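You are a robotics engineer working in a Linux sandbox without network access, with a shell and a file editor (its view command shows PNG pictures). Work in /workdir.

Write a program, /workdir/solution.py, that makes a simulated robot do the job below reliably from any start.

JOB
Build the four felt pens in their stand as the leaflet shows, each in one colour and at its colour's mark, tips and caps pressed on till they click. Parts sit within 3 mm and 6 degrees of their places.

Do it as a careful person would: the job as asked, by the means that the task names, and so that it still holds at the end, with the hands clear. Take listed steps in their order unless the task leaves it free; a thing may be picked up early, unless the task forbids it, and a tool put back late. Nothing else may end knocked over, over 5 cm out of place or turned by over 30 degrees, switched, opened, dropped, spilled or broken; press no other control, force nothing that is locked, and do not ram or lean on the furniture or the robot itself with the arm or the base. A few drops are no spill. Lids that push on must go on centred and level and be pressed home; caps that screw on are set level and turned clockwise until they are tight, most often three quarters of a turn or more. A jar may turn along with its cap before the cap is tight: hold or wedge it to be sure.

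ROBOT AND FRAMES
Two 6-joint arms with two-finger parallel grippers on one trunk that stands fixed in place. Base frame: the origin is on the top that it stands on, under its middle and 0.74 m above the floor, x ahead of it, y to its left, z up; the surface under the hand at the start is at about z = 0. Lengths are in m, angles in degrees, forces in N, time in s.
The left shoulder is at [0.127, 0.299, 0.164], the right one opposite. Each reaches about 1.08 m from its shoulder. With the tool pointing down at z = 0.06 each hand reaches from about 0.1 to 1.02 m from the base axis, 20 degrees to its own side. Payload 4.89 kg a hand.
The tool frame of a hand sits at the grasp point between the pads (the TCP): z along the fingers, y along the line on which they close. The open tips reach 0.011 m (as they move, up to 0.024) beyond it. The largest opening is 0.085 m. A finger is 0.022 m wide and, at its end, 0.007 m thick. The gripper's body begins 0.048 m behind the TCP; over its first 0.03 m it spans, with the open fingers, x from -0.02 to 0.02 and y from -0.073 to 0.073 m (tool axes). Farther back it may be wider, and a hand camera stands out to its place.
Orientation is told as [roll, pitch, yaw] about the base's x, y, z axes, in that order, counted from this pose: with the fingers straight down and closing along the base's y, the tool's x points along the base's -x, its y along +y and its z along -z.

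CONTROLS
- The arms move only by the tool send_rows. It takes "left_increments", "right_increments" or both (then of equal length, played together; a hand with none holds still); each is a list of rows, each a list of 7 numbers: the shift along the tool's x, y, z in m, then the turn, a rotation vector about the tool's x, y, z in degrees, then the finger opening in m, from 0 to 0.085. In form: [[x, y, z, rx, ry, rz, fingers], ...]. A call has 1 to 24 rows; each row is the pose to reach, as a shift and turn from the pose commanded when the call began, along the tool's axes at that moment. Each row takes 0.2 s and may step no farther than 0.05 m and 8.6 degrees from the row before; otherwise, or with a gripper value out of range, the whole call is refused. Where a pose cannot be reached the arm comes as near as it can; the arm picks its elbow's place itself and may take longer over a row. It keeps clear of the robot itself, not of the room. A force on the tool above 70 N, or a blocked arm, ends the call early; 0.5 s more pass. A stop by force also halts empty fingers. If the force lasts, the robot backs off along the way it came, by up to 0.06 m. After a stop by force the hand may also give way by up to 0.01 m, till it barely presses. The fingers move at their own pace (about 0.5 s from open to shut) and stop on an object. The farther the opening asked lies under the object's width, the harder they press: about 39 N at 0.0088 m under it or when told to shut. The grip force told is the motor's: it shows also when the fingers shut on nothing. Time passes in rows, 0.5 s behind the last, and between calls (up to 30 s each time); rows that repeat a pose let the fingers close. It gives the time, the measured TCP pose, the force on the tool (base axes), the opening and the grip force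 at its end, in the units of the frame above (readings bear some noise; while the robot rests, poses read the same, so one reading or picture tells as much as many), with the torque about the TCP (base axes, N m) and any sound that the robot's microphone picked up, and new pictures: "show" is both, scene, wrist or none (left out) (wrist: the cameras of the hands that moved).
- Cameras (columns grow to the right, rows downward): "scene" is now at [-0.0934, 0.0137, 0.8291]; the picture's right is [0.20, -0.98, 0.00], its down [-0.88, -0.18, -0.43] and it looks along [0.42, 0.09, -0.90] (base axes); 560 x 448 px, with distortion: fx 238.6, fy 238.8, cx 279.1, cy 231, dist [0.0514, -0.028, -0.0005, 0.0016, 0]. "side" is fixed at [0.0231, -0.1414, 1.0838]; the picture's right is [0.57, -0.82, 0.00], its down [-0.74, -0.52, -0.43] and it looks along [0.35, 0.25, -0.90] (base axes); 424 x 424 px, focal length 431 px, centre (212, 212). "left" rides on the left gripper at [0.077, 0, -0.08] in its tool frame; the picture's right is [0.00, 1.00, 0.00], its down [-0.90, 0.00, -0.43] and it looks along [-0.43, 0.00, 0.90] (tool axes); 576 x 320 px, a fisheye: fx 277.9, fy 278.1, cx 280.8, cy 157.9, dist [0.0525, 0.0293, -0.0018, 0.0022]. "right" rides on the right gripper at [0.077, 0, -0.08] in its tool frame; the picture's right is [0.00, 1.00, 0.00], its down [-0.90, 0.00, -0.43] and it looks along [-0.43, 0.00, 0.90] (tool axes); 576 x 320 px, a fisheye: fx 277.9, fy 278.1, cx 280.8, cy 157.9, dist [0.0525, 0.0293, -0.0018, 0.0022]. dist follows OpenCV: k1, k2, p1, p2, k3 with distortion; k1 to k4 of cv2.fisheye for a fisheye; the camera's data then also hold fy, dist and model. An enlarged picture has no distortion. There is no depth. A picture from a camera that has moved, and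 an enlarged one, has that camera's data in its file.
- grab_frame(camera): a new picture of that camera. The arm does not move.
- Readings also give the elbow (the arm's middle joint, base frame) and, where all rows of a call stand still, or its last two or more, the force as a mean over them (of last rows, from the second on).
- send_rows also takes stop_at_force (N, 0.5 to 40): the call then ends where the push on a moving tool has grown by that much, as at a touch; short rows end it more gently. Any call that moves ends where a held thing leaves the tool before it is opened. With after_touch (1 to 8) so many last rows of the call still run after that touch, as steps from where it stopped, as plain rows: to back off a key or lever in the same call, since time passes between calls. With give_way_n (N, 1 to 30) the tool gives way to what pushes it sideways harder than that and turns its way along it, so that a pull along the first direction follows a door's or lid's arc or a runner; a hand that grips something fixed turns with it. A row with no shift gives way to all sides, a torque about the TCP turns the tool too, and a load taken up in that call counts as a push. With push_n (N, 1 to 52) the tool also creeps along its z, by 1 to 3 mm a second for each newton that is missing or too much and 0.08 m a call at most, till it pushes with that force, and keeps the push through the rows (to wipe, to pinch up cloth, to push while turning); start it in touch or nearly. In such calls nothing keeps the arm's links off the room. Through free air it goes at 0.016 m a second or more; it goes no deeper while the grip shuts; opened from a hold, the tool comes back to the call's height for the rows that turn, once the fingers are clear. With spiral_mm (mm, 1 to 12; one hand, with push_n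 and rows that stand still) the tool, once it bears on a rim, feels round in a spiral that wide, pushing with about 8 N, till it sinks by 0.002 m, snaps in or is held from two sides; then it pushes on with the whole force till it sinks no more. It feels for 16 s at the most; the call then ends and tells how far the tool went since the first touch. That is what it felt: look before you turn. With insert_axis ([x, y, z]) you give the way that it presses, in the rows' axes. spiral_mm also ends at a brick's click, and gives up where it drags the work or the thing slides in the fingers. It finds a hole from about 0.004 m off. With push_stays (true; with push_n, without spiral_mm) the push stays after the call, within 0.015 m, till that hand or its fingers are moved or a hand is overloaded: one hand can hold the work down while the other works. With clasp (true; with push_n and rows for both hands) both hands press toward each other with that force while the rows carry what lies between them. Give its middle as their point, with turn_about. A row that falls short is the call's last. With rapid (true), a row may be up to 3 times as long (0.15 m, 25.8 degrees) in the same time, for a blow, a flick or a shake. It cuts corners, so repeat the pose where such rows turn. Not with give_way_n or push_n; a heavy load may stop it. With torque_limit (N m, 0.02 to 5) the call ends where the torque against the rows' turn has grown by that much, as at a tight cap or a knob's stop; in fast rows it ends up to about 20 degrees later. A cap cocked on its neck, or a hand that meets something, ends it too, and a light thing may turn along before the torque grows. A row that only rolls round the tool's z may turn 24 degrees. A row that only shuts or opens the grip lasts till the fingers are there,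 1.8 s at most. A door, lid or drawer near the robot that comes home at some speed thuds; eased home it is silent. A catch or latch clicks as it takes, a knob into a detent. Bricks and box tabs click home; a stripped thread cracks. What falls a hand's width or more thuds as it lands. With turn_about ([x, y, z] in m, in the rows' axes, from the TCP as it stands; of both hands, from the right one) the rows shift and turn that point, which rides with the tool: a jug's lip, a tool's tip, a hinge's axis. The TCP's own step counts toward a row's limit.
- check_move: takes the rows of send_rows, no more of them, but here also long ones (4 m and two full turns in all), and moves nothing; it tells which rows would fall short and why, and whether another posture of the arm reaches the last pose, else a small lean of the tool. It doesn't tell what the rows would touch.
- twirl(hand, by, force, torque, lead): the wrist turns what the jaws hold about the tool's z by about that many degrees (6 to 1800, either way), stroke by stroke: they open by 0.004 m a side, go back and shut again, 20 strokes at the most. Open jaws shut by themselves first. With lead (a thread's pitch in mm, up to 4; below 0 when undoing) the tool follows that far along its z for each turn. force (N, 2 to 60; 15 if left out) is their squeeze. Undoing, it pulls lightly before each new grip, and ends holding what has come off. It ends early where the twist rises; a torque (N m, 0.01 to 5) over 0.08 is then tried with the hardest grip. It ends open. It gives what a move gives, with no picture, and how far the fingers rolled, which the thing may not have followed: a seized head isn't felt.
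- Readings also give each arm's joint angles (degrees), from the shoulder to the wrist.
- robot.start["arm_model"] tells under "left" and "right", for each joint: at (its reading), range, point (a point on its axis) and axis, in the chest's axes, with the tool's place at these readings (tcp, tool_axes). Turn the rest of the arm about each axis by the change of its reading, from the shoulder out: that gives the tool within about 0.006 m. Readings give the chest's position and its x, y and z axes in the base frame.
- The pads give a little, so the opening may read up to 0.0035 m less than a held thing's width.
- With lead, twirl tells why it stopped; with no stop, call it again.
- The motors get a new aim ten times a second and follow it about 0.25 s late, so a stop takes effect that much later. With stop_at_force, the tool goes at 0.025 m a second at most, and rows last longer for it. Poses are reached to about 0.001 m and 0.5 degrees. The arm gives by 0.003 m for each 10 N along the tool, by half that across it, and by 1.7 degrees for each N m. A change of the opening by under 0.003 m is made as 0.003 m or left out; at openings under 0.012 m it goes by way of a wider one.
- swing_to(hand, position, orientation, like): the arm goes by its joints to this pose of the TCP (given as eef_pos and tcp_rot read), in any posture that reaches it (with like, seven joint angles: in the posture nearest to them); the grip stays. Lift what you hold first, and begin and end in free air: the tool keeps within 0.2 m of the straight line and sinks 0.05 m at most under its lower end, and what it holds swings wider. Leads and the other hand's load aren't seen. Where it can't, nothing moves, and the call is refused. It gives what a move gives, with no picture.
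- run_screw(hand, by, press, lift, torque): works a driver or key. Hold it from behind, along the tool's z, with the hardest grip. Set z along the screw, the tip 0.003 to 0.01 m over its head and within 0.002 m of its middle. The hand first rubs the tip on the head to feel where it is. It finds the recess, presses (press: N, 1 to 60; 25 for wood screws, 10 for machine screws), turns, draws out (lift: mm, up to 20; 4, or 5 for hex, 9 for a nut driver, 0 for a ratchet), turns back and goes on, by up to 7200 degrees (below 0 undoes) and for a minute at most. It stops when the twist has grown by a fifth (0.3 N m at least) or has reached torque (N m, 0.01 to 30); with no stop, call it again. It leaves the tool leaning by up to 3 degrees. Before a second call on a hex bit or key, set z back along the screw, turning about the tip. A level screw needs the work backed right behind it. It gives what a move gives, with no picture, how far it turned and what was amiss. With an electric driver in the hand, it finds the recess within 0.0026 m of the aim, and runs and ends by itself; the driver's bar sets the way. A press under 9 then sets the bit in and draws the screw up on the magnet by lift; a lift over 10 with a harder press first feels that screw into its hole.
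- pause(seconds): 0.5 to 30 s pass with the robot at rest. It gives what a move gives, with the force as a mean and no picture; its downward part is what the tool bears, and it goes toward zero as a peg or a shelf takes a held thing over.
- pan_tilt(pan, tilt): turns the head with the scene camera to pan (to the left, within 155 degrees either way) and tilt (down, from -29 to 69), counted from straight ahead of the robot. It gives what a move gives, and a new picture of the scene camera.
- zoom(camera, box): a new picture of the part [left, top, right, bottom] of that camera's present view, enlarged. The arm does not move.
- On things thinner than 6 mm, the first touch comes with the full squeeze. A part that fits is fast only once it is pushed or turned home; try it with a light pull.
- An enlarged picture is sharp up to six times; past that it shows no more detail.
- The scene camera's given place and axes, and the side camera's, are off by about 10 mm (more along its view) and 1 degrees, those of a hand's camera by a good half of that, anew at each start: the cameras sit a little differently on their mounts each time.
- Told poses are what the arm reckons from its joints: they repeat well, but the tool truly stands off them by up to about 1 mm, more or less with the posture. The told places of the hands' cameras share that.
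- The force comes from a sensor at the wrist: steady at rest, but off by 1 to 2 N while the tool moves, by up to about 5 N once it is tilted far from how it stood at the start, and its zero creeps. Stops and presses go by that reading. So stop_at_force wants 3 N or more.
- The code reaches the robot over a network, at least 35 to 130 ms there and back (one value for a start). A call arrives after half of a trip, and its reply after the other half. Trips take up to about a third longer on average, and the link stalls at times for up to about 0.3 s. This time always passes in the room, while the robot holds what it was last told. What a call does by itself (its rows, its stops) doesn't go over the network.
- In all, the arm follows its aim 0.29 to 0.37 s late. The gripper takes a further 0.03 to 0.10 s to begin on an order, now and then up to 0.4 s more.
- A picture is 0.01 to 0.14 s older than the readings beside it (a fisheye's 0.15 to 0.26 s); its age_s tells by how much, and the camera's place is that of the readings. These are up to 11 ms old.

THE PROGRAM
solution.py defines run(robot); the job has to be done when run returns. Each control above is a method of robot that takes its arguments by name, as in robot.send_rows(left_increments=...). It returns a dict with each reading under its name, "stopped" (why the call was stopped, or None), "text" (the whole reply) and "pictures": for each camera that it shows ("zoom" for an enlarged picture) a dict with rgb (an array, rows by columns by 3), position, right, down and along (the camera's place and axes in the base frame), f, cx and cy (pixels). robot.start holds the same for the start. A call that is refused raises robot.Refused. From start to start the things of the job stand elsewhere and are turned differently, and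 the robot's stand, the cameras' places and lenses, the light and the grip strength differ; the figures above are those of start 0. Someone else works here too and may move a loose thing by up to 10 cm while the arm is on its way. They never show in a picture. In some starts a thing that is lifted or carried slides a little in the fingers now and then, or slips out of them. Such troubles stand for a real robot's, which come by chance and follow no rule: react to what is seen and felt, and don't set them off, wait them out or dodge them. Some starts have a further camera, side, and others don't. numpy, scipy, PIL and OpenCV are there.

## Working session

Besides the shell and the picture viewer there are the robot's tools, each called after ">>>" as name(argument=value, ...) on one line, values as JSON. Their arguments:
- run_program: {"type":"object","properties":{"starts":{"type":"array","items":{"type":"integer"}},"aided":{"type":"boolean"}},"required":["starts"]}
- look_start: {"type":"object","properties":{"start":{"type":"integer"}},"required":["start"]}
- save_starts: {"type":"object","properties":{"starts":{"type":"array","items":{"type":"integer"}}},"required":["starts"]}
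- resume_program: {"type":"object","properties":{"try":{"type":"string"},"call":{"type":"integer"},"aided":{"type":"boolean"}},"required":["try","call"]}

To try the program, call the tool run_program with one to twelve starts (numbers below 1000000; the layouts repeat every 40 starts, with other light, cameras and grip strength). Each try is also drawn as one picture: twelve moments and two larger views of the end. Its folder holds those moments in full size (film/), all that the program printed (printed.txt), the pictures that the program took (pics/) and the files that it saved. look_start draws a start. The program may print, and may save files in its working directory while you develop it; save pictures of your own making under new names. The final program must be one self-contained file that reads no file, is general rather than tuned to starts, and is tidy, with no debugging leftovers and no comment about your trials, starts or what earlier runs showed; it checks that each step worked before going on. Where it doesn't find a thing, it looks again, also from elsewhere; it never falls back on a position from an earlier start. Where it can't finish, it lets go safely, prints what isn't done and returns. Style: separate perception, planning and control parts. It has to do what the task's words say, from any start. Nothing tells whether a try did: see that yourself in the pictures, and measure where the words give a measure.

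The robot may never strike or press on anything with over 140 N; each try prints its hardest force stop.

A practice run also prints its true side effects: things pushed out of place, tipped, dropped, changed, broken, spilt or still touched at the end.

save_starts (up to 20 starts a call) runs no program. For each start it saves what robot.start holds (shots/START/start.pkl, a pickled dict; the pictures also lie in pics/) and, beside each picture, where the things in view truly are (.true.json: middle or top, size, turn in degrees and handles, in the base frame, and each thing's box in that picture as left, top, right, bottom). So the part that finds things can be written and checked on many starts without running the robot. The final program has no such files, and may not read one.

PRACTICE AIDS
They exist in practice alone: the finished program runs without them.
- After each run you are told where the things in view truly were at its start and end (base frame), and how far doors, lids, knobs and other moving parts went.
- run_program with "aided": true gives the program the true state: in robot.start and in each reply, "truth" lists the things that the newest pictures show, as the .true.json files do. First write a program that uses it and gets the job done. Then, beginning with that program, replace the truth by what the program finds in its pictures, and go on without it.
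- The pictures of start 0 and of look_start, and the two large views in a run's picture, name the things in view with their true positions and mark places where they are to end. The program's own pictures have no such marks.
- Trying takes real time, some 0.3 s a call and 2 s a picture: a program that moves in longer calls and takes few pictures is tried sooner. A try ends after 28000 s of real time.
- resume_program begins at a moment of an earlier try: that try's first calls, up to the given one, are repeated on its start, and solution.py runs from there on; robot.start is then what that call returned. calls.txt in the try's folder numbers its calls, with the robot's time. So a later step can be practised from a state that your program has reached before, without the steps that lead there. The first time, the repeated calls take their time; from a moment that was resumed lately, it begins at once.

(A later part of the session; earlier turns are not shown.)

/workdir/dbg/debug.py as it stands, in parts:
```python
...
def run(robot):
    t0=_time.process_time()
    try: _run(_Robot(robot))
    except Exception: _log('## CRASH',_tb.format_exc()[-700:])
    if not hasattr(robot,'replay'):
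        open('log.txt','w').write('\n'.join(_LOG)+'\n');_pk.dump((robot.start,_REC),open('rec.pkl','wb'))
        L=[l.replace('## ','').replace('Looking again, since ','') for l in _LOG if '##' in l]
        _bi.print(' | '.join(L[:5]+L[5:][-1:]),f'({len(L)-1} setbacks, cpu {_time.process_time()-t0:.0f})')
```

>>> run_program(starts=[0,2,12])

```text
start 0: the program ran to its end; ended at 1118 s after 745 calls; force stops 0; side effects: none; picture: runs/011_start0/film.png
truly, at the start (base frame, m): pen stand middle [0.282, 0.122, 0.015], turned -77.0 degrees; felt pen barrel middle [0.343, 0.342, 0.048], turned -88.0 degrees; ink core middle [0.277, 0.395, 0.039], turned -88.0 degrees; felt pen barrel middle [0.338, 0.454, 0.048], turned -88.0 degrees; ink core middle [0.282, 0.283, 0.039], turned -88.0 degrees; felt pen barrel middle [0.346, 0.286, 0.048], turned -88.0 degrees; ink core middle [0.274, 0.451, 0.039], turned -88.0 degrees; felt pen barrel middle [0.341, 0.398, 0.048], turned -88.0 degrees; ink core middle [0.279, 0.339, 0.039], turned -88.0 degrees; felt pen tip middle [0.226, -0.283, 0.007], turned -79.0 degrees; felt pen cap middle [0.376, -0.11, 0.025], turned 20.0 degrees; felt pen tip middle [0.197, -0.196, 0.007], turned 169.0 degrees; felt pen cap middle [0.338, -0.048, 0.025], turned -97.0 degrees; felt pen tip middle [0.201, -0.162, 0.007], turned 19.0 degrees; felt pen cap middle [0.315, -0.219, 0.025], turned -108.0 degrees; felt pen tip middle [0.182, -0.064, 0.007], turned 115.0 degrees
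truly, at the end (base frame, m): pen stand middle [0.282, 0.122, 0.015], turned -77.0 degrees; felt pen barrel middle [0.273, 0.2, 0.048], turned -58.0 degrees; ink core middle [0.273, 0.2, 0.047], turned 165.0 degrees; felt pen barrel middle [0.284, 0.15, 0.048], turned -28.0 degrees; ink core middle [0.285, 0.15, 0.047], turned 0.0 degrees; felt pen barrel middle [0.296, 0.098, 0.048], turned -59.0 degrees; ink core middle [0.296, 0.098, 0.047], turned 122.0 degrees; felt pen barrel middle [0.307, 0.048, 0.048], turned -45.0 degrees; ink core middle [0.306, 0.048, 0.047], turned -74.0 degrees; felt pen tip middle [0.273, 0.2, 0.103], turned 1.0 degrees; felt pen cap middle [0.272, 0.199, 0.106], turned -134.0 degrees; felt pen tip middle [0.284, 0.15, 0.103], turned 165.0 degrees; felt pen cap middle [0.285, 0.149, 0.105], turned -77.0 degrees; felt pen tip middle [0.295, 0.099, 0.103], turned -165.0 degrees; felt pen cap middle [0.315, -0.219, 0.025], turned -108.0 degrees; felt pen tip middle [0.307, 0.048, 0.103], turned -134.0 degrees

start 2: the program ran to its end; ended at 31 s after 28 calls; force stops 0; side effects: none; picture: runs/011_start2/film.png
truly, at the start (base frame, m): pen stand middle [0.337, 0.179, 0.015], turned 9.0 degrees; felt pen barrel middle [0.339, 0.359, 0.048], turned -93.0 degrees; ink core middle [0.278, 0.419, 0.039], turned -93.0 degrees; felt pen barrel middle [0.345, 0.471, 0.048], turned -93.0 degrees; ink core middle [0.272, 0.307, 0.039], turned -93.0 degrees; felt pen barrel middle [0.336, 0.303, 0.048], turned -93.0 degrees; ink core middle [0.281, 0.475, 0.039], turned -93.0 degrees; felt pen barrel middle [0.342, 0.415, 0.048], turned -93.0 degrees; ink core middle [0.275, 0.363, 0.039], turned -93.0 degrees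; felt pen tip middle [0.208, -0.247, 0.007], turned -59.0 degrees; felt pen cap middle [0.332, -0.133, 0.025], turned 15.0 degrees; felt pen tip middle [0.205, -0.164, 0.007], turned 157.0 degrees; felt pen cap middle [0.328, -0.069, 0.025], turned -31.0 degrees; felt pen tip middle [0.215, -0.106, 0.007], turned -25.0 degrees; felt pen cap middle [0.348, -0.183, 0.041], turned 0.0 degrees; felt pen tip middle [0.201, -0.066, 0.007], turned 74.0 degrees
truly, at the end (base frame, m): pen stand middle [0.337, 0.179, 0.015], turned 9.0 degrees; felt pen barrel middle [0.339, 0.359, 0.048], turned -93.0 degrees; ink core middle [0.278, 0.419, 0.039], turned -93.0 degrees; felt pen barrel middle [0.345, 0.471, 0.048], turned -93.0 degrees; ink core middle [0.272, 0.307, 0.039], turned -93.0 degrees; felt pen barrel middle [0.336, 0.303, 0.048], turned -93.0 degrees; ink core middle [0.281, 0.475, 0.039], turned -93.0 degrees; felt pen barrel middle [0.342, 0.415, 0.048], turned -93.0 degrees; ink core middle [0.275, 0.363, 0.039], turned -93.0 degrees; felt pen tip middle [0.208, -0.247, 0.007], turned -59.0 degrees; felt pen cap middle [0.332, -0.133, 0.025], turned 15.0 degrees; felt pen tip middle [0.205, -0.164, 0.007], turned 157.0 degrees; felt pen cap middle [0.328, -0.069, 0.025], turned -31.0 degrees; felt pen tip middle [0.215, -0.106, 0.007], turned -25.0 degrees; felt pen cap middle [0.348, -0.183, 0.041], turned 0.0 degrees; felt pen tip middle [0.201, -0.066, 0.007], turned 74.0 degrees

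start 12: the program ran to its end; ended at 21 s after 18 calls; force stops 0; side effects: none; picture: runs/011_start12/film.png
truly, at the start (base frame, m): pen stand middle [0.242, 0.091, 0.015], turned -154.0 degrees; felt pen barrel middle [0.28, 0.293, 0.048], turned -98.0 degrees; felt pen barrel middle [0.295, 0.404, 0.048], turned -98.0 degrees; ink core middle [0.21, 0.246, 0.039], turned -98.0 degrees; felt pen barrel middle [0.273, 0.238, 0.048], turned -98.0 degrees; ink core middle [0.232, 0.412, 0.039], turned -98.0 degrees; felt pen barrel middle [0.288, 0.349, 0.048], turned -98.0 degrees; felt pen tip middle [0.255, -0.332, 0.007], turned -162.0 degrees; felt pen cap middle [0.384, -0.15, 0.008], turned 19.0 degrees; felt pen tip middle [0.158, -0.198, 0.007], turned 153.0 degrees; felt pen cap middle [0.273, -0.097, 0.025], turned -152.0 degrees; felt pen tip middle [0.233, -0.177, 0.027], turned -90.0 degrees; felt pen cap middle [0.298, -0.233, 0.041], turned 0.0 degrees; felt pen tip middle [0.233, -0.121, 0.027], turned -90.0 degrees; felt pen cap middle [0.298, -0.289, 0.041], turned 0.0 degrees; pen leaflet middle [0.548, 0.014, 0.133], turned -83.0 degrees
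truly, at the end (base frame, m): pen stand middle [0.242, 0.091, 0.015], turned -154.0 degrees; felt pen barrel middle [0.28, 0.293, 0.048], turned -98.0 degrees; ink core middle [0.224, 0.357, 0.039], turned -98.0 degrees; felt pen barrel middle [0.295, 0.404, 0.048], turned -98.0 degrees; ink core middle [0.21, 0.246, 0.039], turned -98.0 degrees; felt pen barrel middle [0.273, 0.238, 0.048], turned -98.0 degrees; ink core middle [0.232, 0.412, 0.039], turned -98.0 degrees; felt pen barrel middle [0.288, 0.349, 0.048], turned -98.0 degrees; ink core middle [0.217, 0.301, 0.039], turned -98.0 degrees; felt pen tip middle [0.255, -0.332, 0.007], turned -162.0 degrees; felt pen cap middle [0.384, -0.15, 0.008], turned 19.0 degrees; felt pen tip middle [0.158, -0.198, 0.007], turned 153.0 degrees; felt pen cap middle [0.273, -0.097, 0.025], turned -152.0 degrees; felt pen tip middle [0.233, -0.177, 0.027], turned -90.0 degrees; felt pen cap middle [0.298, -0.233, 0.041], turned 0.0 degrees; felt pen tip middle [0.233, -0.121, 0.027], turned -90.0 degrees
```

```bash
cd /workdir; ls runs/011_start0; cat runs/011_start0/printed.txt; tail -8 runs/011_start2/log.txt; tail -5 runs/011_start12/log.txt; cut -c1-230 runs/011_start0/log.txt | sed 's/^[0-9]*s c[0-9]* //' | head -120
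```

```text
calls.txt
film
film.png
pics
printed.txt
solution.pytail: cannot open 'runs/011_start2/log.txt' for reading: No such file or directory
tail: cannot open 'runs/011_start12/log.txt' for reading: No such file or directory
cut: runs/011_start0/log.txt: No such file or directory
```

```bash
cd /workdir && sed -i "s/if not hasattr(robot,'replay'):/if type(robot).__name__!='Replay':/" dbg/debug.py && tail -4 runs/011_start2/calls.txt | cut -c1-300; tail -4 runs/011_start12/calls.txt | cut -c1-300;  tail -12 runs/011_start0/calls.txt | cut -c1-200; wc -l src/*
```

```text
25 28.8 s pause
26 28.8 s check_move
27 30.4 s send_rows
28 31.4 s pause
15 19.0 s pause
16 19.1 s check_move
17 20.2 s send_rows
18 21.3 s pause
734 1108.0 s send_rows
735 1109.2 s pause
736 1109.3 s check_move
737 1110.3 s send_rows
738 1111.3 s pause
739 1112.4 s pause
740 1113.4 s pause
741 1114.4 s send_rows
742 1115.5 s pause
743 1115.6 s check_move
744 1116.6 s send_rows
745 1117.7 s pause
  164 src/10_geometry.py
  301 src/20_kit.py
  120 src/25_robot.py
  475 src/30_perception.py
  343 src/40_planning.py
  135 src/50_control.py
  428 src/60_job.py
 1966 total
```

View /workdir/runs/011_start0/film.png

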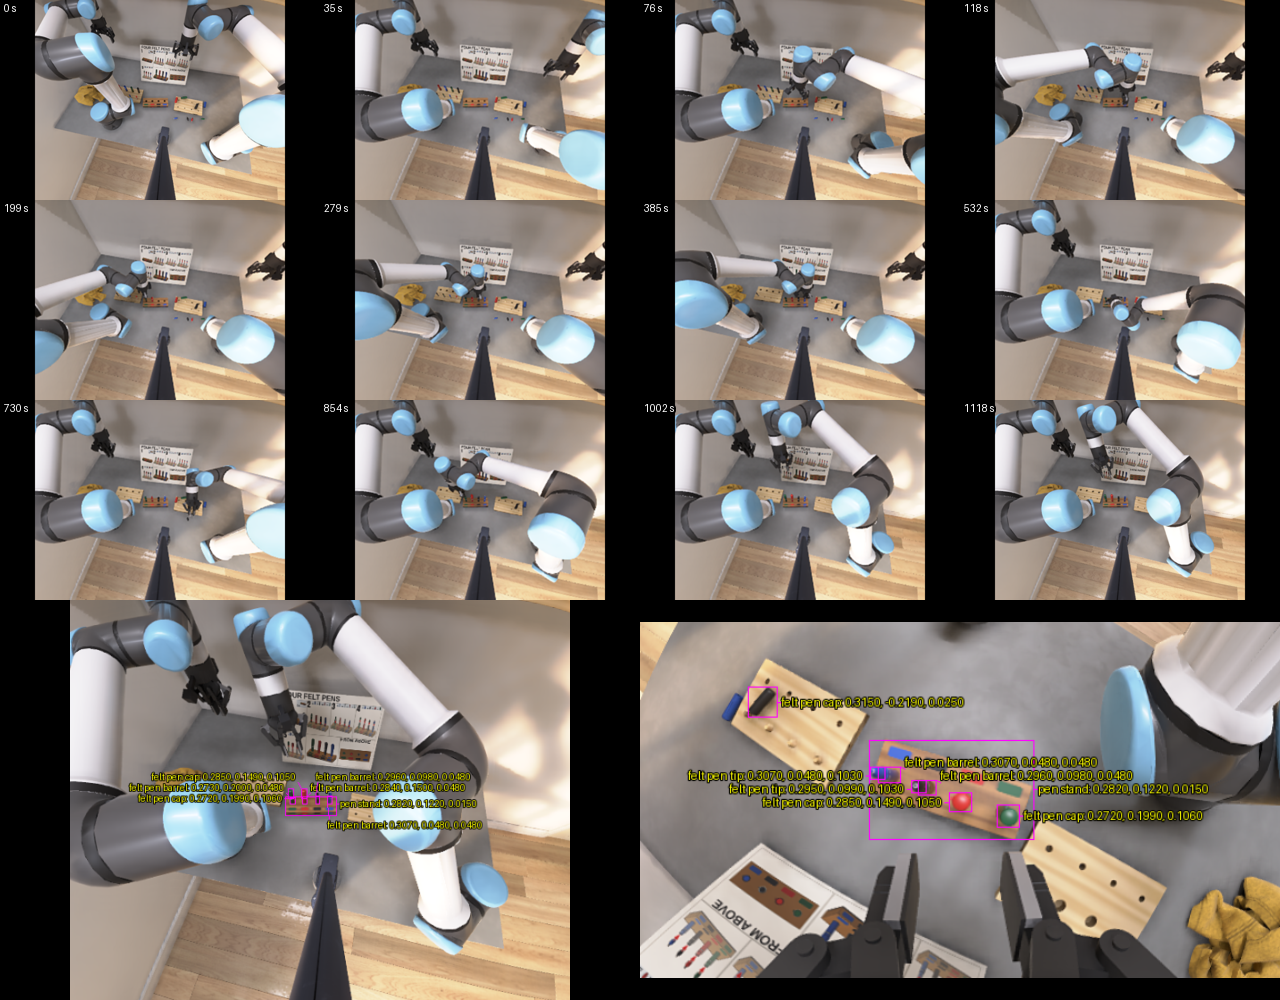

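```bash
cd /workdir && ls && cat src/10_geometry.py
```

```text
build.sh
dbg
dev.py
exp
mont.py
pics
runs
shots
solution.py
src
start0
"""Builds four felt pens in their stand: all barrels, then ink cores, tips and caps.

The file has five parts: geometry, the model of the kit and the robot, perception, planning
and control; the job at the end ties them together. Lengths are in m, angles in radians.
"""
import itertools
from dataclasses import dataclass, replace
from functools import cached_property, lru_cache

import cv2
import numpy as np
from scipy.optimize import least_squares, linear_sum_assignment
from scipy.spatial.transform import Rotation

# ======================================================================================
# Geometry
# ======================================================================================

MM = 0.001
DEG = np.pi / 180
UP = np.array([0.0, 0.0, 1.0])


def norm(vectors):
    return np.linalg.norm(vectors, axis=-1)


def unit(vectors):
    vectors = np.asarray(vectors, float)
    return vectors / (norm(vectors)[..., None] + 1e-12)


def heading(angle):
    """The level direction at this angle from x."""
    return np.stack([np.cos(angle), np.sin(angle), np.zeros_like(angle)], axis=-1)


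def bearing(vector):
    return np.arctan2(vector[1], vector[0])


def wrap(angle):
    return (angle + np.pi) % (2 * np.pi) - np.pi


def angle_between(a, b):
    return np.arctan2(norm(np.cross(a, b)), np.dot(a, b))


def ramp(values, zero, one):
    return np.clip((values - zero) / (one - zero), 0, 1)


def turn(rotation_vector):
    return cv2.Rodrigues(np.asarray(rotation_vector, float))[0]


def turn_vector(rotation):
    return Rotation.from_matrix(rotation).as_rotvec()


def swing(a, b):
    """The least rotation that takes direction a to direction b."""
    axis = np.cross(a, b)
    if norm(axis) < 1e-9:
        axis = np.cross(a, np.eye(3)[np.argmin(np.abs(a))])
    return turn(unit(axis) * angle_between(a, b))


def pose(rotation, position):
    frame = np.eye(4)
    frame[:3, :3], frame[:3, 3] = rotation, position
    return frame


def inverse(frame):
    return pose(frame[:3, :3].T, -frame[:3, 3] @ frame[:3, :3])


def apply(frame, points):
    return np.asarray(points) @ frame[:3, :3].T + frame[:3, 3]


def local(frame, points):
    return (np.asarray(points) - frame[:3, 3]) @ frame[:3, :3]


def shifted(frame, shift):
    return pose(frame[:3, :3], frame[:3, 3] + shift)


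def turned(frame, rotation, pivot):
    return pose(rotation @ frame[:3, :3], pivot + rotation @ (frame[:3, 3] - pivot))


def around(point, radius):
    """Six points that mark a ball."""
    return point + radius * np.vstack([np.eye(3), -np.eye(3)])


def moved(thing, frame):
    """A thing whose frame is given within another frame, as seen from outside that one."""
    return replace(thing, frame=frame @ thing.frame)


class Box:
    """A solid between two corners given in a frame."""

    def __init__(self, frame, corner, opposite):
        self.frame = frame
        self.low, self.high = np.minimum(corner, opposite), np.maximum(corner, opposite)
        self.centre = apply(frame, (self.low + self.high) / 2)
        self.extent = norm(self.high - self.low) / 2

    def distance(self, points):
        inner = local(self.frame, points)
        excess = np.maximum(self.low - inner, inner - self.high)
        return norm(np.maximum(excess, 0)) + np.minimum(excess.max(-1), 0)

    def hides(self, eye, points):
        start = local(self.frame, eye)
        way = local(self.frame, points) - start + 1e-12
        crossings = np.array([(self.low - start) / way, (self.high - start) / way])
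        enter, leave = crossings.min(0).max(-1), crossings.max(0).min(-1)
        return (enter < leave) & (leave > 0) & (enter < 0.998)

    def skin(self, spacing):
        """Points that cover the surface."""
        ticks = [np.linspace(a, b, int(np.ceil((b - a) / spacing)) + 1)
                 for a, b in zip(self.low, self.high)]
        grid = np.stack(np.meshgrid(*ticks), -1).reshape(-1, 3)
        return apply(self.frame, grid[((grid == self.low) | (grid == self.high)).any(1)])


class Rod:
    """A solid cylinder between two points."""

    def __init__(self, start, end, radius):
        start, end = np.asarray(start, float), np.asarray(end, float)
        self.centre, self.axis = (start + end) / 2, unit(end - start)
        self.half, self.radius = norm(end - start) / 2, radius
        self.extent = np.hypot(self.half, radius)

    def distance(self, points):
        offsets = points - self.centre
        along = offsets @ self.axis
        beside = norm(offsets - along[..., None] * self.axis) - self.radius
        beyond = np.abs(along) - self.half
        outside = np.hypot(np.maximum(beside, 0), np.maximum(beyond, 0))
        return outside + np.minimum(np.maximum(beside, beyond), 0)

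    def hides(self, eye, points):
        nearest = norm(self.centre - eye) + np.linspace(-self.extent, self.extent, 15)
        depths = np.minimum(nearest, norm(points - eye)[:, None] - MM)
        probes = eye + unit(points - eye)[:, None] * depths[..., None]
        return self.distance(probes).min(1) < -0.3 * MM

    def spine(self, spacing):
        """Points along the axis: balls of the rod's radius about them stand for the rod."""
        reach = max(self.half - self.radius / 2, 0)
        steps = np.linspace(-reach, reach, int(2 * reach / spacing) + 2)
        return self.centre + steps[:, None] * self.axis
```

```bash
cd /workdir && cat src/20_kit.py src/25_robot.py
```

```text
# ======================================================================================
# Model of the kit
# ======================================================================================

COLOURS = ("red", "green", "blue", "black")
OUTLINE_STEP = 1.2 * MM


class Shape:
    """A round part, measured in mm from its foot, the end that points down in the pen.

    profile: (height, radius) of its corners; waist: the stretch that fingers can hold;
    grip: where the pads should begin, and may begin at the lowest, when it is fitted;
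    seat: its foot's height in the pen; sunk: how deep it stands in its holder; bands: white
    stretches; mouth: (height, radius) of its bore; clip: how far its clip stands out.
    """

    def __init__(self, name, profile, waist, grip, seat, sunk=0, bands=(), mouth=None, clip=0):
        self.name = name
        self.heights, self.radii = np.array([(0, 0), *profile, (profile[-1][0], 0)]).T * MM
        self.length, self.radius = self.heights[-1], self.radii.max()
        self.waist, self.grip = np.array(waist) * MM, np.array(grip) * MM
        self.seat, self.sunk, self.clip = seat * MM, sunk * MM, clip * MM
        self.bands = np.reshape(bands, (-1, 2)) * MM
        self.mouth = None if mouth is None else np.array(mouth) * MM

    def radius_at(self, heights):
        return np.interp(heights, self.heights[1:-1], self.radii[1:-1], left=0, right=0)

    @cached_property
    def surface(self):
        """Points and normals spread over the coloured surface."""
        around = heading(np.linspace(0, 2 * np.pi, 16, endpoint=False))
        points, normals = [], []
        for k, (rise, swell) in enumerate(zip(np.diff(self.heights), np.diff(self.radii))):
            count = int(np.hypot(rise, swell) / (2.5 * MM)) + 1
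            for share in (np.arange(count) + 0.5) / count:
                height, radius = self.heights[k] + share * rise, self.radii[k] + share * swell
                if not any(low - MM < height < high + MM for low, high in self.bands):
                    points.append(radius * around + height * UP)
                    normals.append(unit(rise * around - swell * UP))
        return np.vstack(points), np.vstack(normals)

    def outline(self, eye):
        """Points and tangents of the edges seen from an eye, all in the part's own frame."""
        far, toward = np.hypot(eye[0], eye[1]) + 1e-9, bearing(eye)
        rises, swells = np.diff(self.heights), np.diff(self.radii)
        points, tangents = [], []

        def faces(k, angles):
            return (rises[k] * (far * np.cos(angles) - self.radii[k])
                    > swells[k] * (eye[2] - self.heights[k]))

        def add_ring(height, radius, seen):
            angles = np.linspace(-np.pi, np.pi, int(6.3 * radius / OUTLINE_STEP) + 6, False)
            angles = angles[seen(angles)] + toward
            points.append(radius * heading(angles) + height * UP)
            tangents.append(heading(angles + np.pi / 2))

        for k, (rise, swell) in enumerate(zip(rises, swells)):
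            height, radius = self.heights[k], self.radii[k]
            if k > 0:
                add_ring(height, radius, lambda a: faces(k - 1, a) != faces(k, a))
            cosine = (radius + swell * (eye[2] - height) / max(rise, 1e-9)) / far
            if abs(cosine) < 1:
                count = int(np.hypot(rise, swell) / OUTLINE_STEP) + 1
                shares = (np.arange(count)[:, None] + 0.5) / count
                for out in heading(toward + np.arccos(cosine) * np.array([-1, 1])):
                    flank = swell * out + rise * UP
                    points.append(radius * out + height * UP + shares * flank)
                    tangents.append(np.tile(unit(flank), (count, 1)))
        for height in self.bands.ravel():
            radius = self.radius_at(height)
            add_ring(height, radius, lambda a: far * np.cos(a) - radius > 0.2 * norm(eye))
        if self.mouth is not None and (eye[2] > self.mouth[0]) == (self.mouth[0] > 0):
            if abs(eye[2] - self.mouth[0]) > 0.25 * far:
                add_ring(*self.mouth, np.isfinite)
        points, tangents = np.vstack(points), np.vstack(tangents)
        probes = points + np.geomspace(0.5, 80, 14)[:, None, None] * MM * unit(eye - points)
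        covered = (norm(probes[..., :2]) < self.radius_at(probes[..., 2]) - 0.05 * MM).any(0)
        return points[~covered], tangents[~covered]


BARREL_BODY = [(0, 6.5), (2, 8.3), (76, 8.3), (76, 6.8), (87, 6.8), (88, 6.0)]
TIP_HEAD = [(9, 6.7), (22, 6.7), (31, 2.6), (33.5, 2.4), (33.5, 1.6), (36, 1.5), (39, 0.5)]

BARREL = Shape("barrel", BARREL_BODY, waist=(2, 76), grip=(58, 46), seat=0, sunk=18,
               bands=[(65.5, 68.5)], mouth=(88, 5))
CORE = Shape("ink core", [(0, 3), (2, 4.25), (67, 4.25), (69, 3)], waist=(2, 67), grip=(56, 50),
             seat=8.5, sunk=18, bands=[(28, 41)])
TIP = Shape("tip", [(0, 2.8), (1.7, 4.25), (9, 4.25)] + TIP_HEAD, waist=(9, 22), grip=(12, 11),
            seat=79, sunk=9, bands=[(31, 33.5)])
CAP = Shape("cap", [(0, 9.5), (45, 9.5), (48, 8.8), (50, 7)], waist=(0, 46), grip=(26, 11),
            seat=76, mouth=(0, 7.5), clip=2.5)
TIPPED = Shape("barrel with tip", BARREL_BODY + [(79 + h, r) for h, r in TIP_HEAD], waist=(2, 76),
               grip=(58, 46), seat=0, bands=[(65.5, 68.5), (110, 112.5)])
STEPS = (BARREL, CORE, TIP, CAP)


@dataclass(frozen=True, eq=False)
class Part:
    """A round part; its frame has the origin at the foot and z along the axis."""

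    shape: Shape
    colour: str
    frame: np.ndarray

    def __str__(self):
        return f"{self.colour} {self.shape.name}"

    @property
    def axis(self):
        return self.frame[:3, 2]

    @property
    def middle(self):
        return self.at(self.shape.length / 2)

    @property
    def top(self):
        return self.at(self.shape.length)

    @property
    def upright(self):
        return abs(self.axis[2]) > 0.95

    def overlaps(self, other):
        spine = np.array([self.at(share * self.shape.length) for share in (0.15, 0.4, 0.6, 0.8)])
        return any(solid.distance(spine).min() < 0 for solid in other.solids)

    def at(self, height):
        return self.frame[:3, 3] + height * self.axis

    def outline(self, eye):
        return self.shape.outline(eye)

    @cached_property
    def solids(self):
        """The part as a few cylinders."""
        shape = self.shape
        cuts = [0, shape.length]
        if shape is TIP:
            cuts = [0, *shape.waist, shape.waist[1] + 5 * MM, shape.bands[0, 0], shape.length]
        return [Rod(self.at(a), self.at(b), shape.radius_at(a + 0.2 * (b - a)) + shape.clip / 2)
                for a, b in zip(cuts, cuts[1:])]


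@dataclass(frozen=True, eq=False)
class Block:
    """A wooden block; its frame has the origin under its middle and x along its length."""

    frame: np.ndarray
    size = np.zeros(3)
    holds = ()

    @property
    def middle(self):
        return apply(self.frame, self.size[2] * UP)

    @cached_property
    def solids(self):
        return [Box(self.frame, self.size * [-0.5, -0.5, 0], self.size * [0.5, 0.5, 1])]

    @property
    def slots(self):
        """Each kind of part that it holds, standing in each of its places."""
        spots = apply(self.frame, np.vstack([self.row(56 * MM, y * MM) for y in (-32, 32)]))
        return [Part(shape, "", pose(np.eye(3), spot - shape.sunk * UP))
                for shape in self.holds for spot in spots]

    @classmethod
    def row(cls, pitch, y):
        """Four evenly spaced spots on the top, in the block's own frame."""
        return np.array([[(k - 1.5) * pitch, y, cls.size[2]] for k in range(4)])

    @staticmethod
    def rectangle(middle, size, counts, share):
        """Points and tangents on this share of each side of a rectangle."""
        points, tangents = [], []
        for along, sign in itertools.product((0, 1), (-1, 1)):
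            offsets = np.zeros((counts[along], 3))
            offsets[:, along] = np.linspace(-share, share, counts[along]) * size[along] / 2
            offsets[:, 1 - along] = sign * size[1 - along] / 2
            points.append(middle + offsets)
            tangents.append(np.tile(np.eye(3)[along], (counts[along], 1)))
        return np.vstack(points), np.vstack(tangents)

    def outline(self, eye):
        return self.rectangle(self.size[2] * UP, self.size, (40, 24), 0.95)

    @classmethod
    def pattern(cls, x, y):
        """Seen from above: 1 where there is bare wood, -1 where there must be none."""
        outside = np.maximum(np.abs(x) - cls.size[0] / 2, np.abs(y) - cls.size[1] / 2)
        return np.where(outside < 0, 1.0, -1.0 * (outside < 12 * MM))


class Rack(Block):
    """Holds the barrels and ink cores."""

    size = np.array([230, 130, 22]) * MM
    holds = (BARREL, CORE)


class Board(Block):
    """Has a row of holes for the tips and a row of pegs for the caps."""

    size = np.array([230, 130, 16]) * MM
    holds = (TIP, CAP)

    @property
    def holes(self):
        return apply(self.frame, self.row(56 * MM, -32 * MM))

    @property
    def pegs(self):
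        return apply(self.frame, self.row(56 * MM, 32 * MM))

    @cached_property
    def solids(self):
        slab = Box(self.frame, self.size * [-0.5, -0.5, 0], self.size * [0.5, 0.5, 1])
        return [slab] + [Rod(peg, peg + 10.5 * MM * UP, 6.6 * MM) for peg in self.pegs]


class Stand(Block):
    """Has a row of holes, each with a coloured mark on its -y side."""

    size = np.array([212, 76, 30]) * MM
    pitch, hole_y, hole_radius, hole_depth = 52 * MM, 8 * MM, 9 * MM, 26 * MM
    mark_y, mark_size = -24 * MM, np.array([34, 14.2]) * MM

    @property
    def holes(self):
        return apply(self.frame, self.row(self.pitch, self.hole_y))

    @property
    def marks(self):
        return apply(self.frame, self.row(self.pitch, self.mark_y))

    @property
    def slots(self):
        return [self.seated(BARREL, "", hole) for hole in range(4)]

    @property
    def prints(self):
        """The space in which its coloured marks could be mistaken for parts."""
        half = np.array([self.size[0] / 2, 8 * MM, 12 * MM])
        middles = np.array([[0, self.mark_y, self.size[2]], [0, -self.size[1] / 2 + 4 * MM, 0.015]])
        return [Box(self.frame, middle - half, middle + half) for middle in middles]

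    def seated(self, shape, colour, hole):
        """A part as it sits in the finished pen in a hole."""
        foot = self.holes[hole] + (shape.seat - self.hole_depth) * UP
        return Part(shape, colour, pose(np.eye(3), foot))

    def outline(self, eye):
        angles = np.linspace(0, 2 * np.pi, 20, endpoint=False)
        edges = [(hole + self.hole_radius * heading(angles), heading(angles + np.pi / 2))
                 for hole in self.row(self.pitch, self.hole_y)]
        edges += [self.rectangle(mark, self.mark_size, (10, 6), 0.55)
                  for mark in self.row(self.pitch, self.mark_y)]
        edges.append(self.rectangle(self.size[2] * UP, self.size, (24, 10), 0.95))
        return tuple(np.vstack(half) for half in zip(*edges))

    @classmethod
    def pattern(cls, x, y):
        beside = np.abs(np.abs(np.abs(x) - cls.pitch) - cls.pitch / 2)
        mark = (beside < cls.mark_size[0] / 2) & (np.abs(y - cls.mark_y) < cls.mark_size[1] / 2)
        hole = np.hypot(beside, y - cls.hole_y) < cls.hole_radius
        return np.where(mark | hole, -3.0, super().pattern(x, y))


def ground_height(points, blocks, margin=0.0):
    """The height of the table or block under each point; blocks count as wider by `margin`."""
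    height = np.zeros(np.shape(points)[:-1])
    for block in blocks:
        over = (np.abs(local(block.frame, points)) < block.size / 2 + margin)[..., :2].all(-1)
        height = np.maximum(height, over * block.size[2])
    return height


@dataclass(frozen=True, eq=False)
class Leaflet:
    """The propped-up sheet; its frame has the origin mid its lower edge and x to its back."""

    frame: np.ndarray
    width, slant, lean = 0.42, 0.33, 36 * DEG

    @cached_property
    def solids(self):
        sheet = self.frame @ pose(turn([0, self.lean, 0]), np.zeros(3))
        return [Box(sheet, [-0.005, -self.width / 2 - 0.02, 0],
                    [0.2, self.width / 2 + 0.02, self.slant])]

    @classmethod
    def pattern(cls, x, y):
        """Seen from above: 1 on the white lower margin, -1 on the table around it."""
        outside = np.maximum(-x, np.abs(y) - cls.width / 2)
        return np.where(outside < 0, 1.0, -1.0 * (outside < 14 * MM)) * (x < 14 * MM)


# ======================================================================================
# Model of the robot
# ======================================================================================

FINGERS_DOWN = np.diag([-1.0, 1.0, -1.0])
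WIDE_OPEN = 85 * MM
PAD_HALF_WIDTH = 11 * MM
CAMERA_PLACE = np.array([77, 0, -80]) * MM
CAMERA_GAZE = 12 * DEG  # from the tool's z to the middle of what the fingers leave in view
FIXTURES = [Box(np.eye(4), [-0.15, -0.06, 0], [-0.01, 0.06, 1]),  # the head's mast
            Box(np.eye(4), [0.74, -2, 0], [1, 2, 1])]  # the wall behind the table


def fingertip(opening):
    """How far the fingers reach beyond the TCP."""
    return (24.2 - 13 * ramp(opening, 12 * MM, WIDE_OPEN) ** 2.2) * MM


def finger_boxes(frame, opening):
    """The pads and their backs, then the links behind them."""
    inner, tip = opening / 2 / MM, fingertip(opening) / MM
    sections = [(11, inner, inner + 7, tip, -14), (11, inner + 7, inner + 13.5, tip - 6.5, -14),
                (14, inner + 2, inner + 22, -4, -14), (18, inner, inner + 32, -14, -32),
                (20, 0, min(inner + 45, 75), -32, -48)]
    return [Box(frame, np.array([-x, sign * near, front]) * MM, np.array([x, sign * far, back]) * MM)
            for x, near, far, front, back in sections for sign in (-1, 1)]


@lru_cache(maxsize=None)
def hand_skin(opening):
    """Points on the hand in the tool's frame, each with the room it needs around it."""
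    fingers = finger_boxes(np.eye(4), opening)
    body = [Box(np.eye(4), np.array(low) * MM, np.array(high) * MM) for low, high in (
        ([-20, -73, -100], [20, 73, -48]), ([-56, -25, -120], [-30, 25, -82]),
        ([65, -22, -117], [100, 22, -82]), ([30, -22, -120], [65, 22, -100]))]
    groups = [(box.skin(spacing * MM), room * MM)
              for boxes, spacing, room in ((fingers[:4], 3.7, 0), (fingers[4:], 9, 3), (body, 13, 6))
              for box in boxes]
    groups.append((Rod(-0.1 * UP, -0.2 * UP, 0.038).spine(0.02), 0.045))
    return (np.vstack([points for points, _ in groups]),
            np.concatenate([np.full(len(points), room) for points, room in groups]))


class Posture:
    """How an arm stands, by six numbers that change as smoothly as its joints do.

    They are: the azimuth of the arm's plane, the wrist's reach in it, the TCP's height, the
    tool's pitch in that plane, its splay out of it and its roll.
    """

    UPPER_ARM, FOREARM, WRIST_LINK, HAND, OFFSET = 0.425, 0.392, 0.1, 0.242, 0.134

    def __init__(self, base, values):
        self.base, self.values = base, values
        azimuth, self.reach, height, self.pitch, self.splay, self.roll = values
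        self.out, across = heading(azimuth), heading(azimuth + np.pi / 2)
        self.inward = -np.sign(base[1]) * across
        self.link = np.cos(self.pitch) * self.out + np.sin(self.pitch) * UP
        z = np.cos(self.splay) * np.cross(across, self.link) + np.sin(self.splay) * across
        x = -turn(self.roll * z) @ self.link
        self.wrist = base + self.reach * self.out + self.OFFSET * self.inward
        self.wrist[2] = height - self.HAND * z[2]
        self.frame = pose(np.c_[x, np.cross(z, x), z], self.wrist + self.HAND * z)
        self.cuff = self.wrist - self.WRIST_LINK * self.link - self.OFFSET * self.inward
        self.span = norm(self.cuff - base)

    @classmethod
    def holding(cls, base, frame):
        x, z = frame[:3, 0], frame[:3, 2]
        wrist = frame[:3, 3] - cls.HAND * z - base
        reach = np.sqrt(max(norm(wrist[:2]) ** 2 - cls.OFFSET ** 2, 0))
        azimuth = bearing(wrist) + np.sign(base[1]) * np.arctan2(cls.OFFSET, reach)
        across = heading(azimuth + np.pi / 2)
        link = unit(np.cross(z, across))
        return cls(base, np.array([azimuth, reach, frame[2, 3],
                                   np.arctan2(z @ heading(azimuth), -z[2]), np.arcsin(z @ across),
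                                   np.arctan2(np.cross(x, link) @ z, -x @ link)]))

    @cached_property
    def upper_rods(self):
        """The column, shoulder, upper arm and forearm."""
        line = unit(self.cuff - self.base)
        along = (self.UPPER_ARM ** 2 - self.FOREARM ** 2 + self.span ** 2) / (2 * self.span)
        above = np.cross(line, np.cross(UP, self.out))
        elbow = self.base + along * line + np.sqrt(max(self.UPPER_ARM ** 2 - along ** 2, 0)) * above
        beside = self.OFFSET * self.inward
        return [Rod(self.base * [1, 1, 0], self.base + 0.06 * UP, 0.075),
                Rod(self.base, self.base + 0.2 * self.inward, 0.06),
                Rod(self.base + beside, elbow + beside, 0.05), Rod(elbow, self.cuff, 0.04)]

    @cached_property
    def wrist_rods(self):
        return [Rod(self.cuff - 0.055 * self.inward, self.cuff + self.OFFSET * self.inward, 0.04),
                Rod(self.wrist - 0.155 * self.link, self.wrist, 0.04),
                Rod(*apply(self.frame, [-0.3 * UP, -0.1 * UP]), 0.04)]

    @cached_property
    def wrist_points(self):
        return np.vstack([rod.spine(0.025) for rod in self.wrist_rods])

    @cached_property
    def ease(self):
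        """How far the arm is from its limits and from touching itself, roughly in m."""
        points, rooms = (values[::-5] for values in hand_skin(WIDE_OPEN))
        hand = apply(self.frame, points)
        return min(self.span - 0.155, 0.79 - self.span, self.reach - 0.118,
                   0.2 * (171 * DEG - abs(self.roll)), 0.2 * (65 * DEG - abs(self.splay)),
                   *((rod.distance(hand) - rooms).min() - gap
                     for rod, gap in zip(self.upper_rods, (0, 0, 0.047, 0.005))),
                   *(rod.distance(self.wrist_points).min() - 0.055 for rod in self.upper_rods[:3]))

    @property
    def solids(self):
        """The space that the other arm has to keep out of."""
        hand = Rod(*apply(self.frame, [-0.13 * UP, 0.03 * UP]), 0.1)
        return [Rod(rod.centre - (rod.half + 0.02) * rod.axis,
                    rod.centre + (rod.half + 0.02) * rod.axis, rod.radius + 0.015)
                for rod in (*self.upper_rods, *self.wrist_rods, hand)]
```

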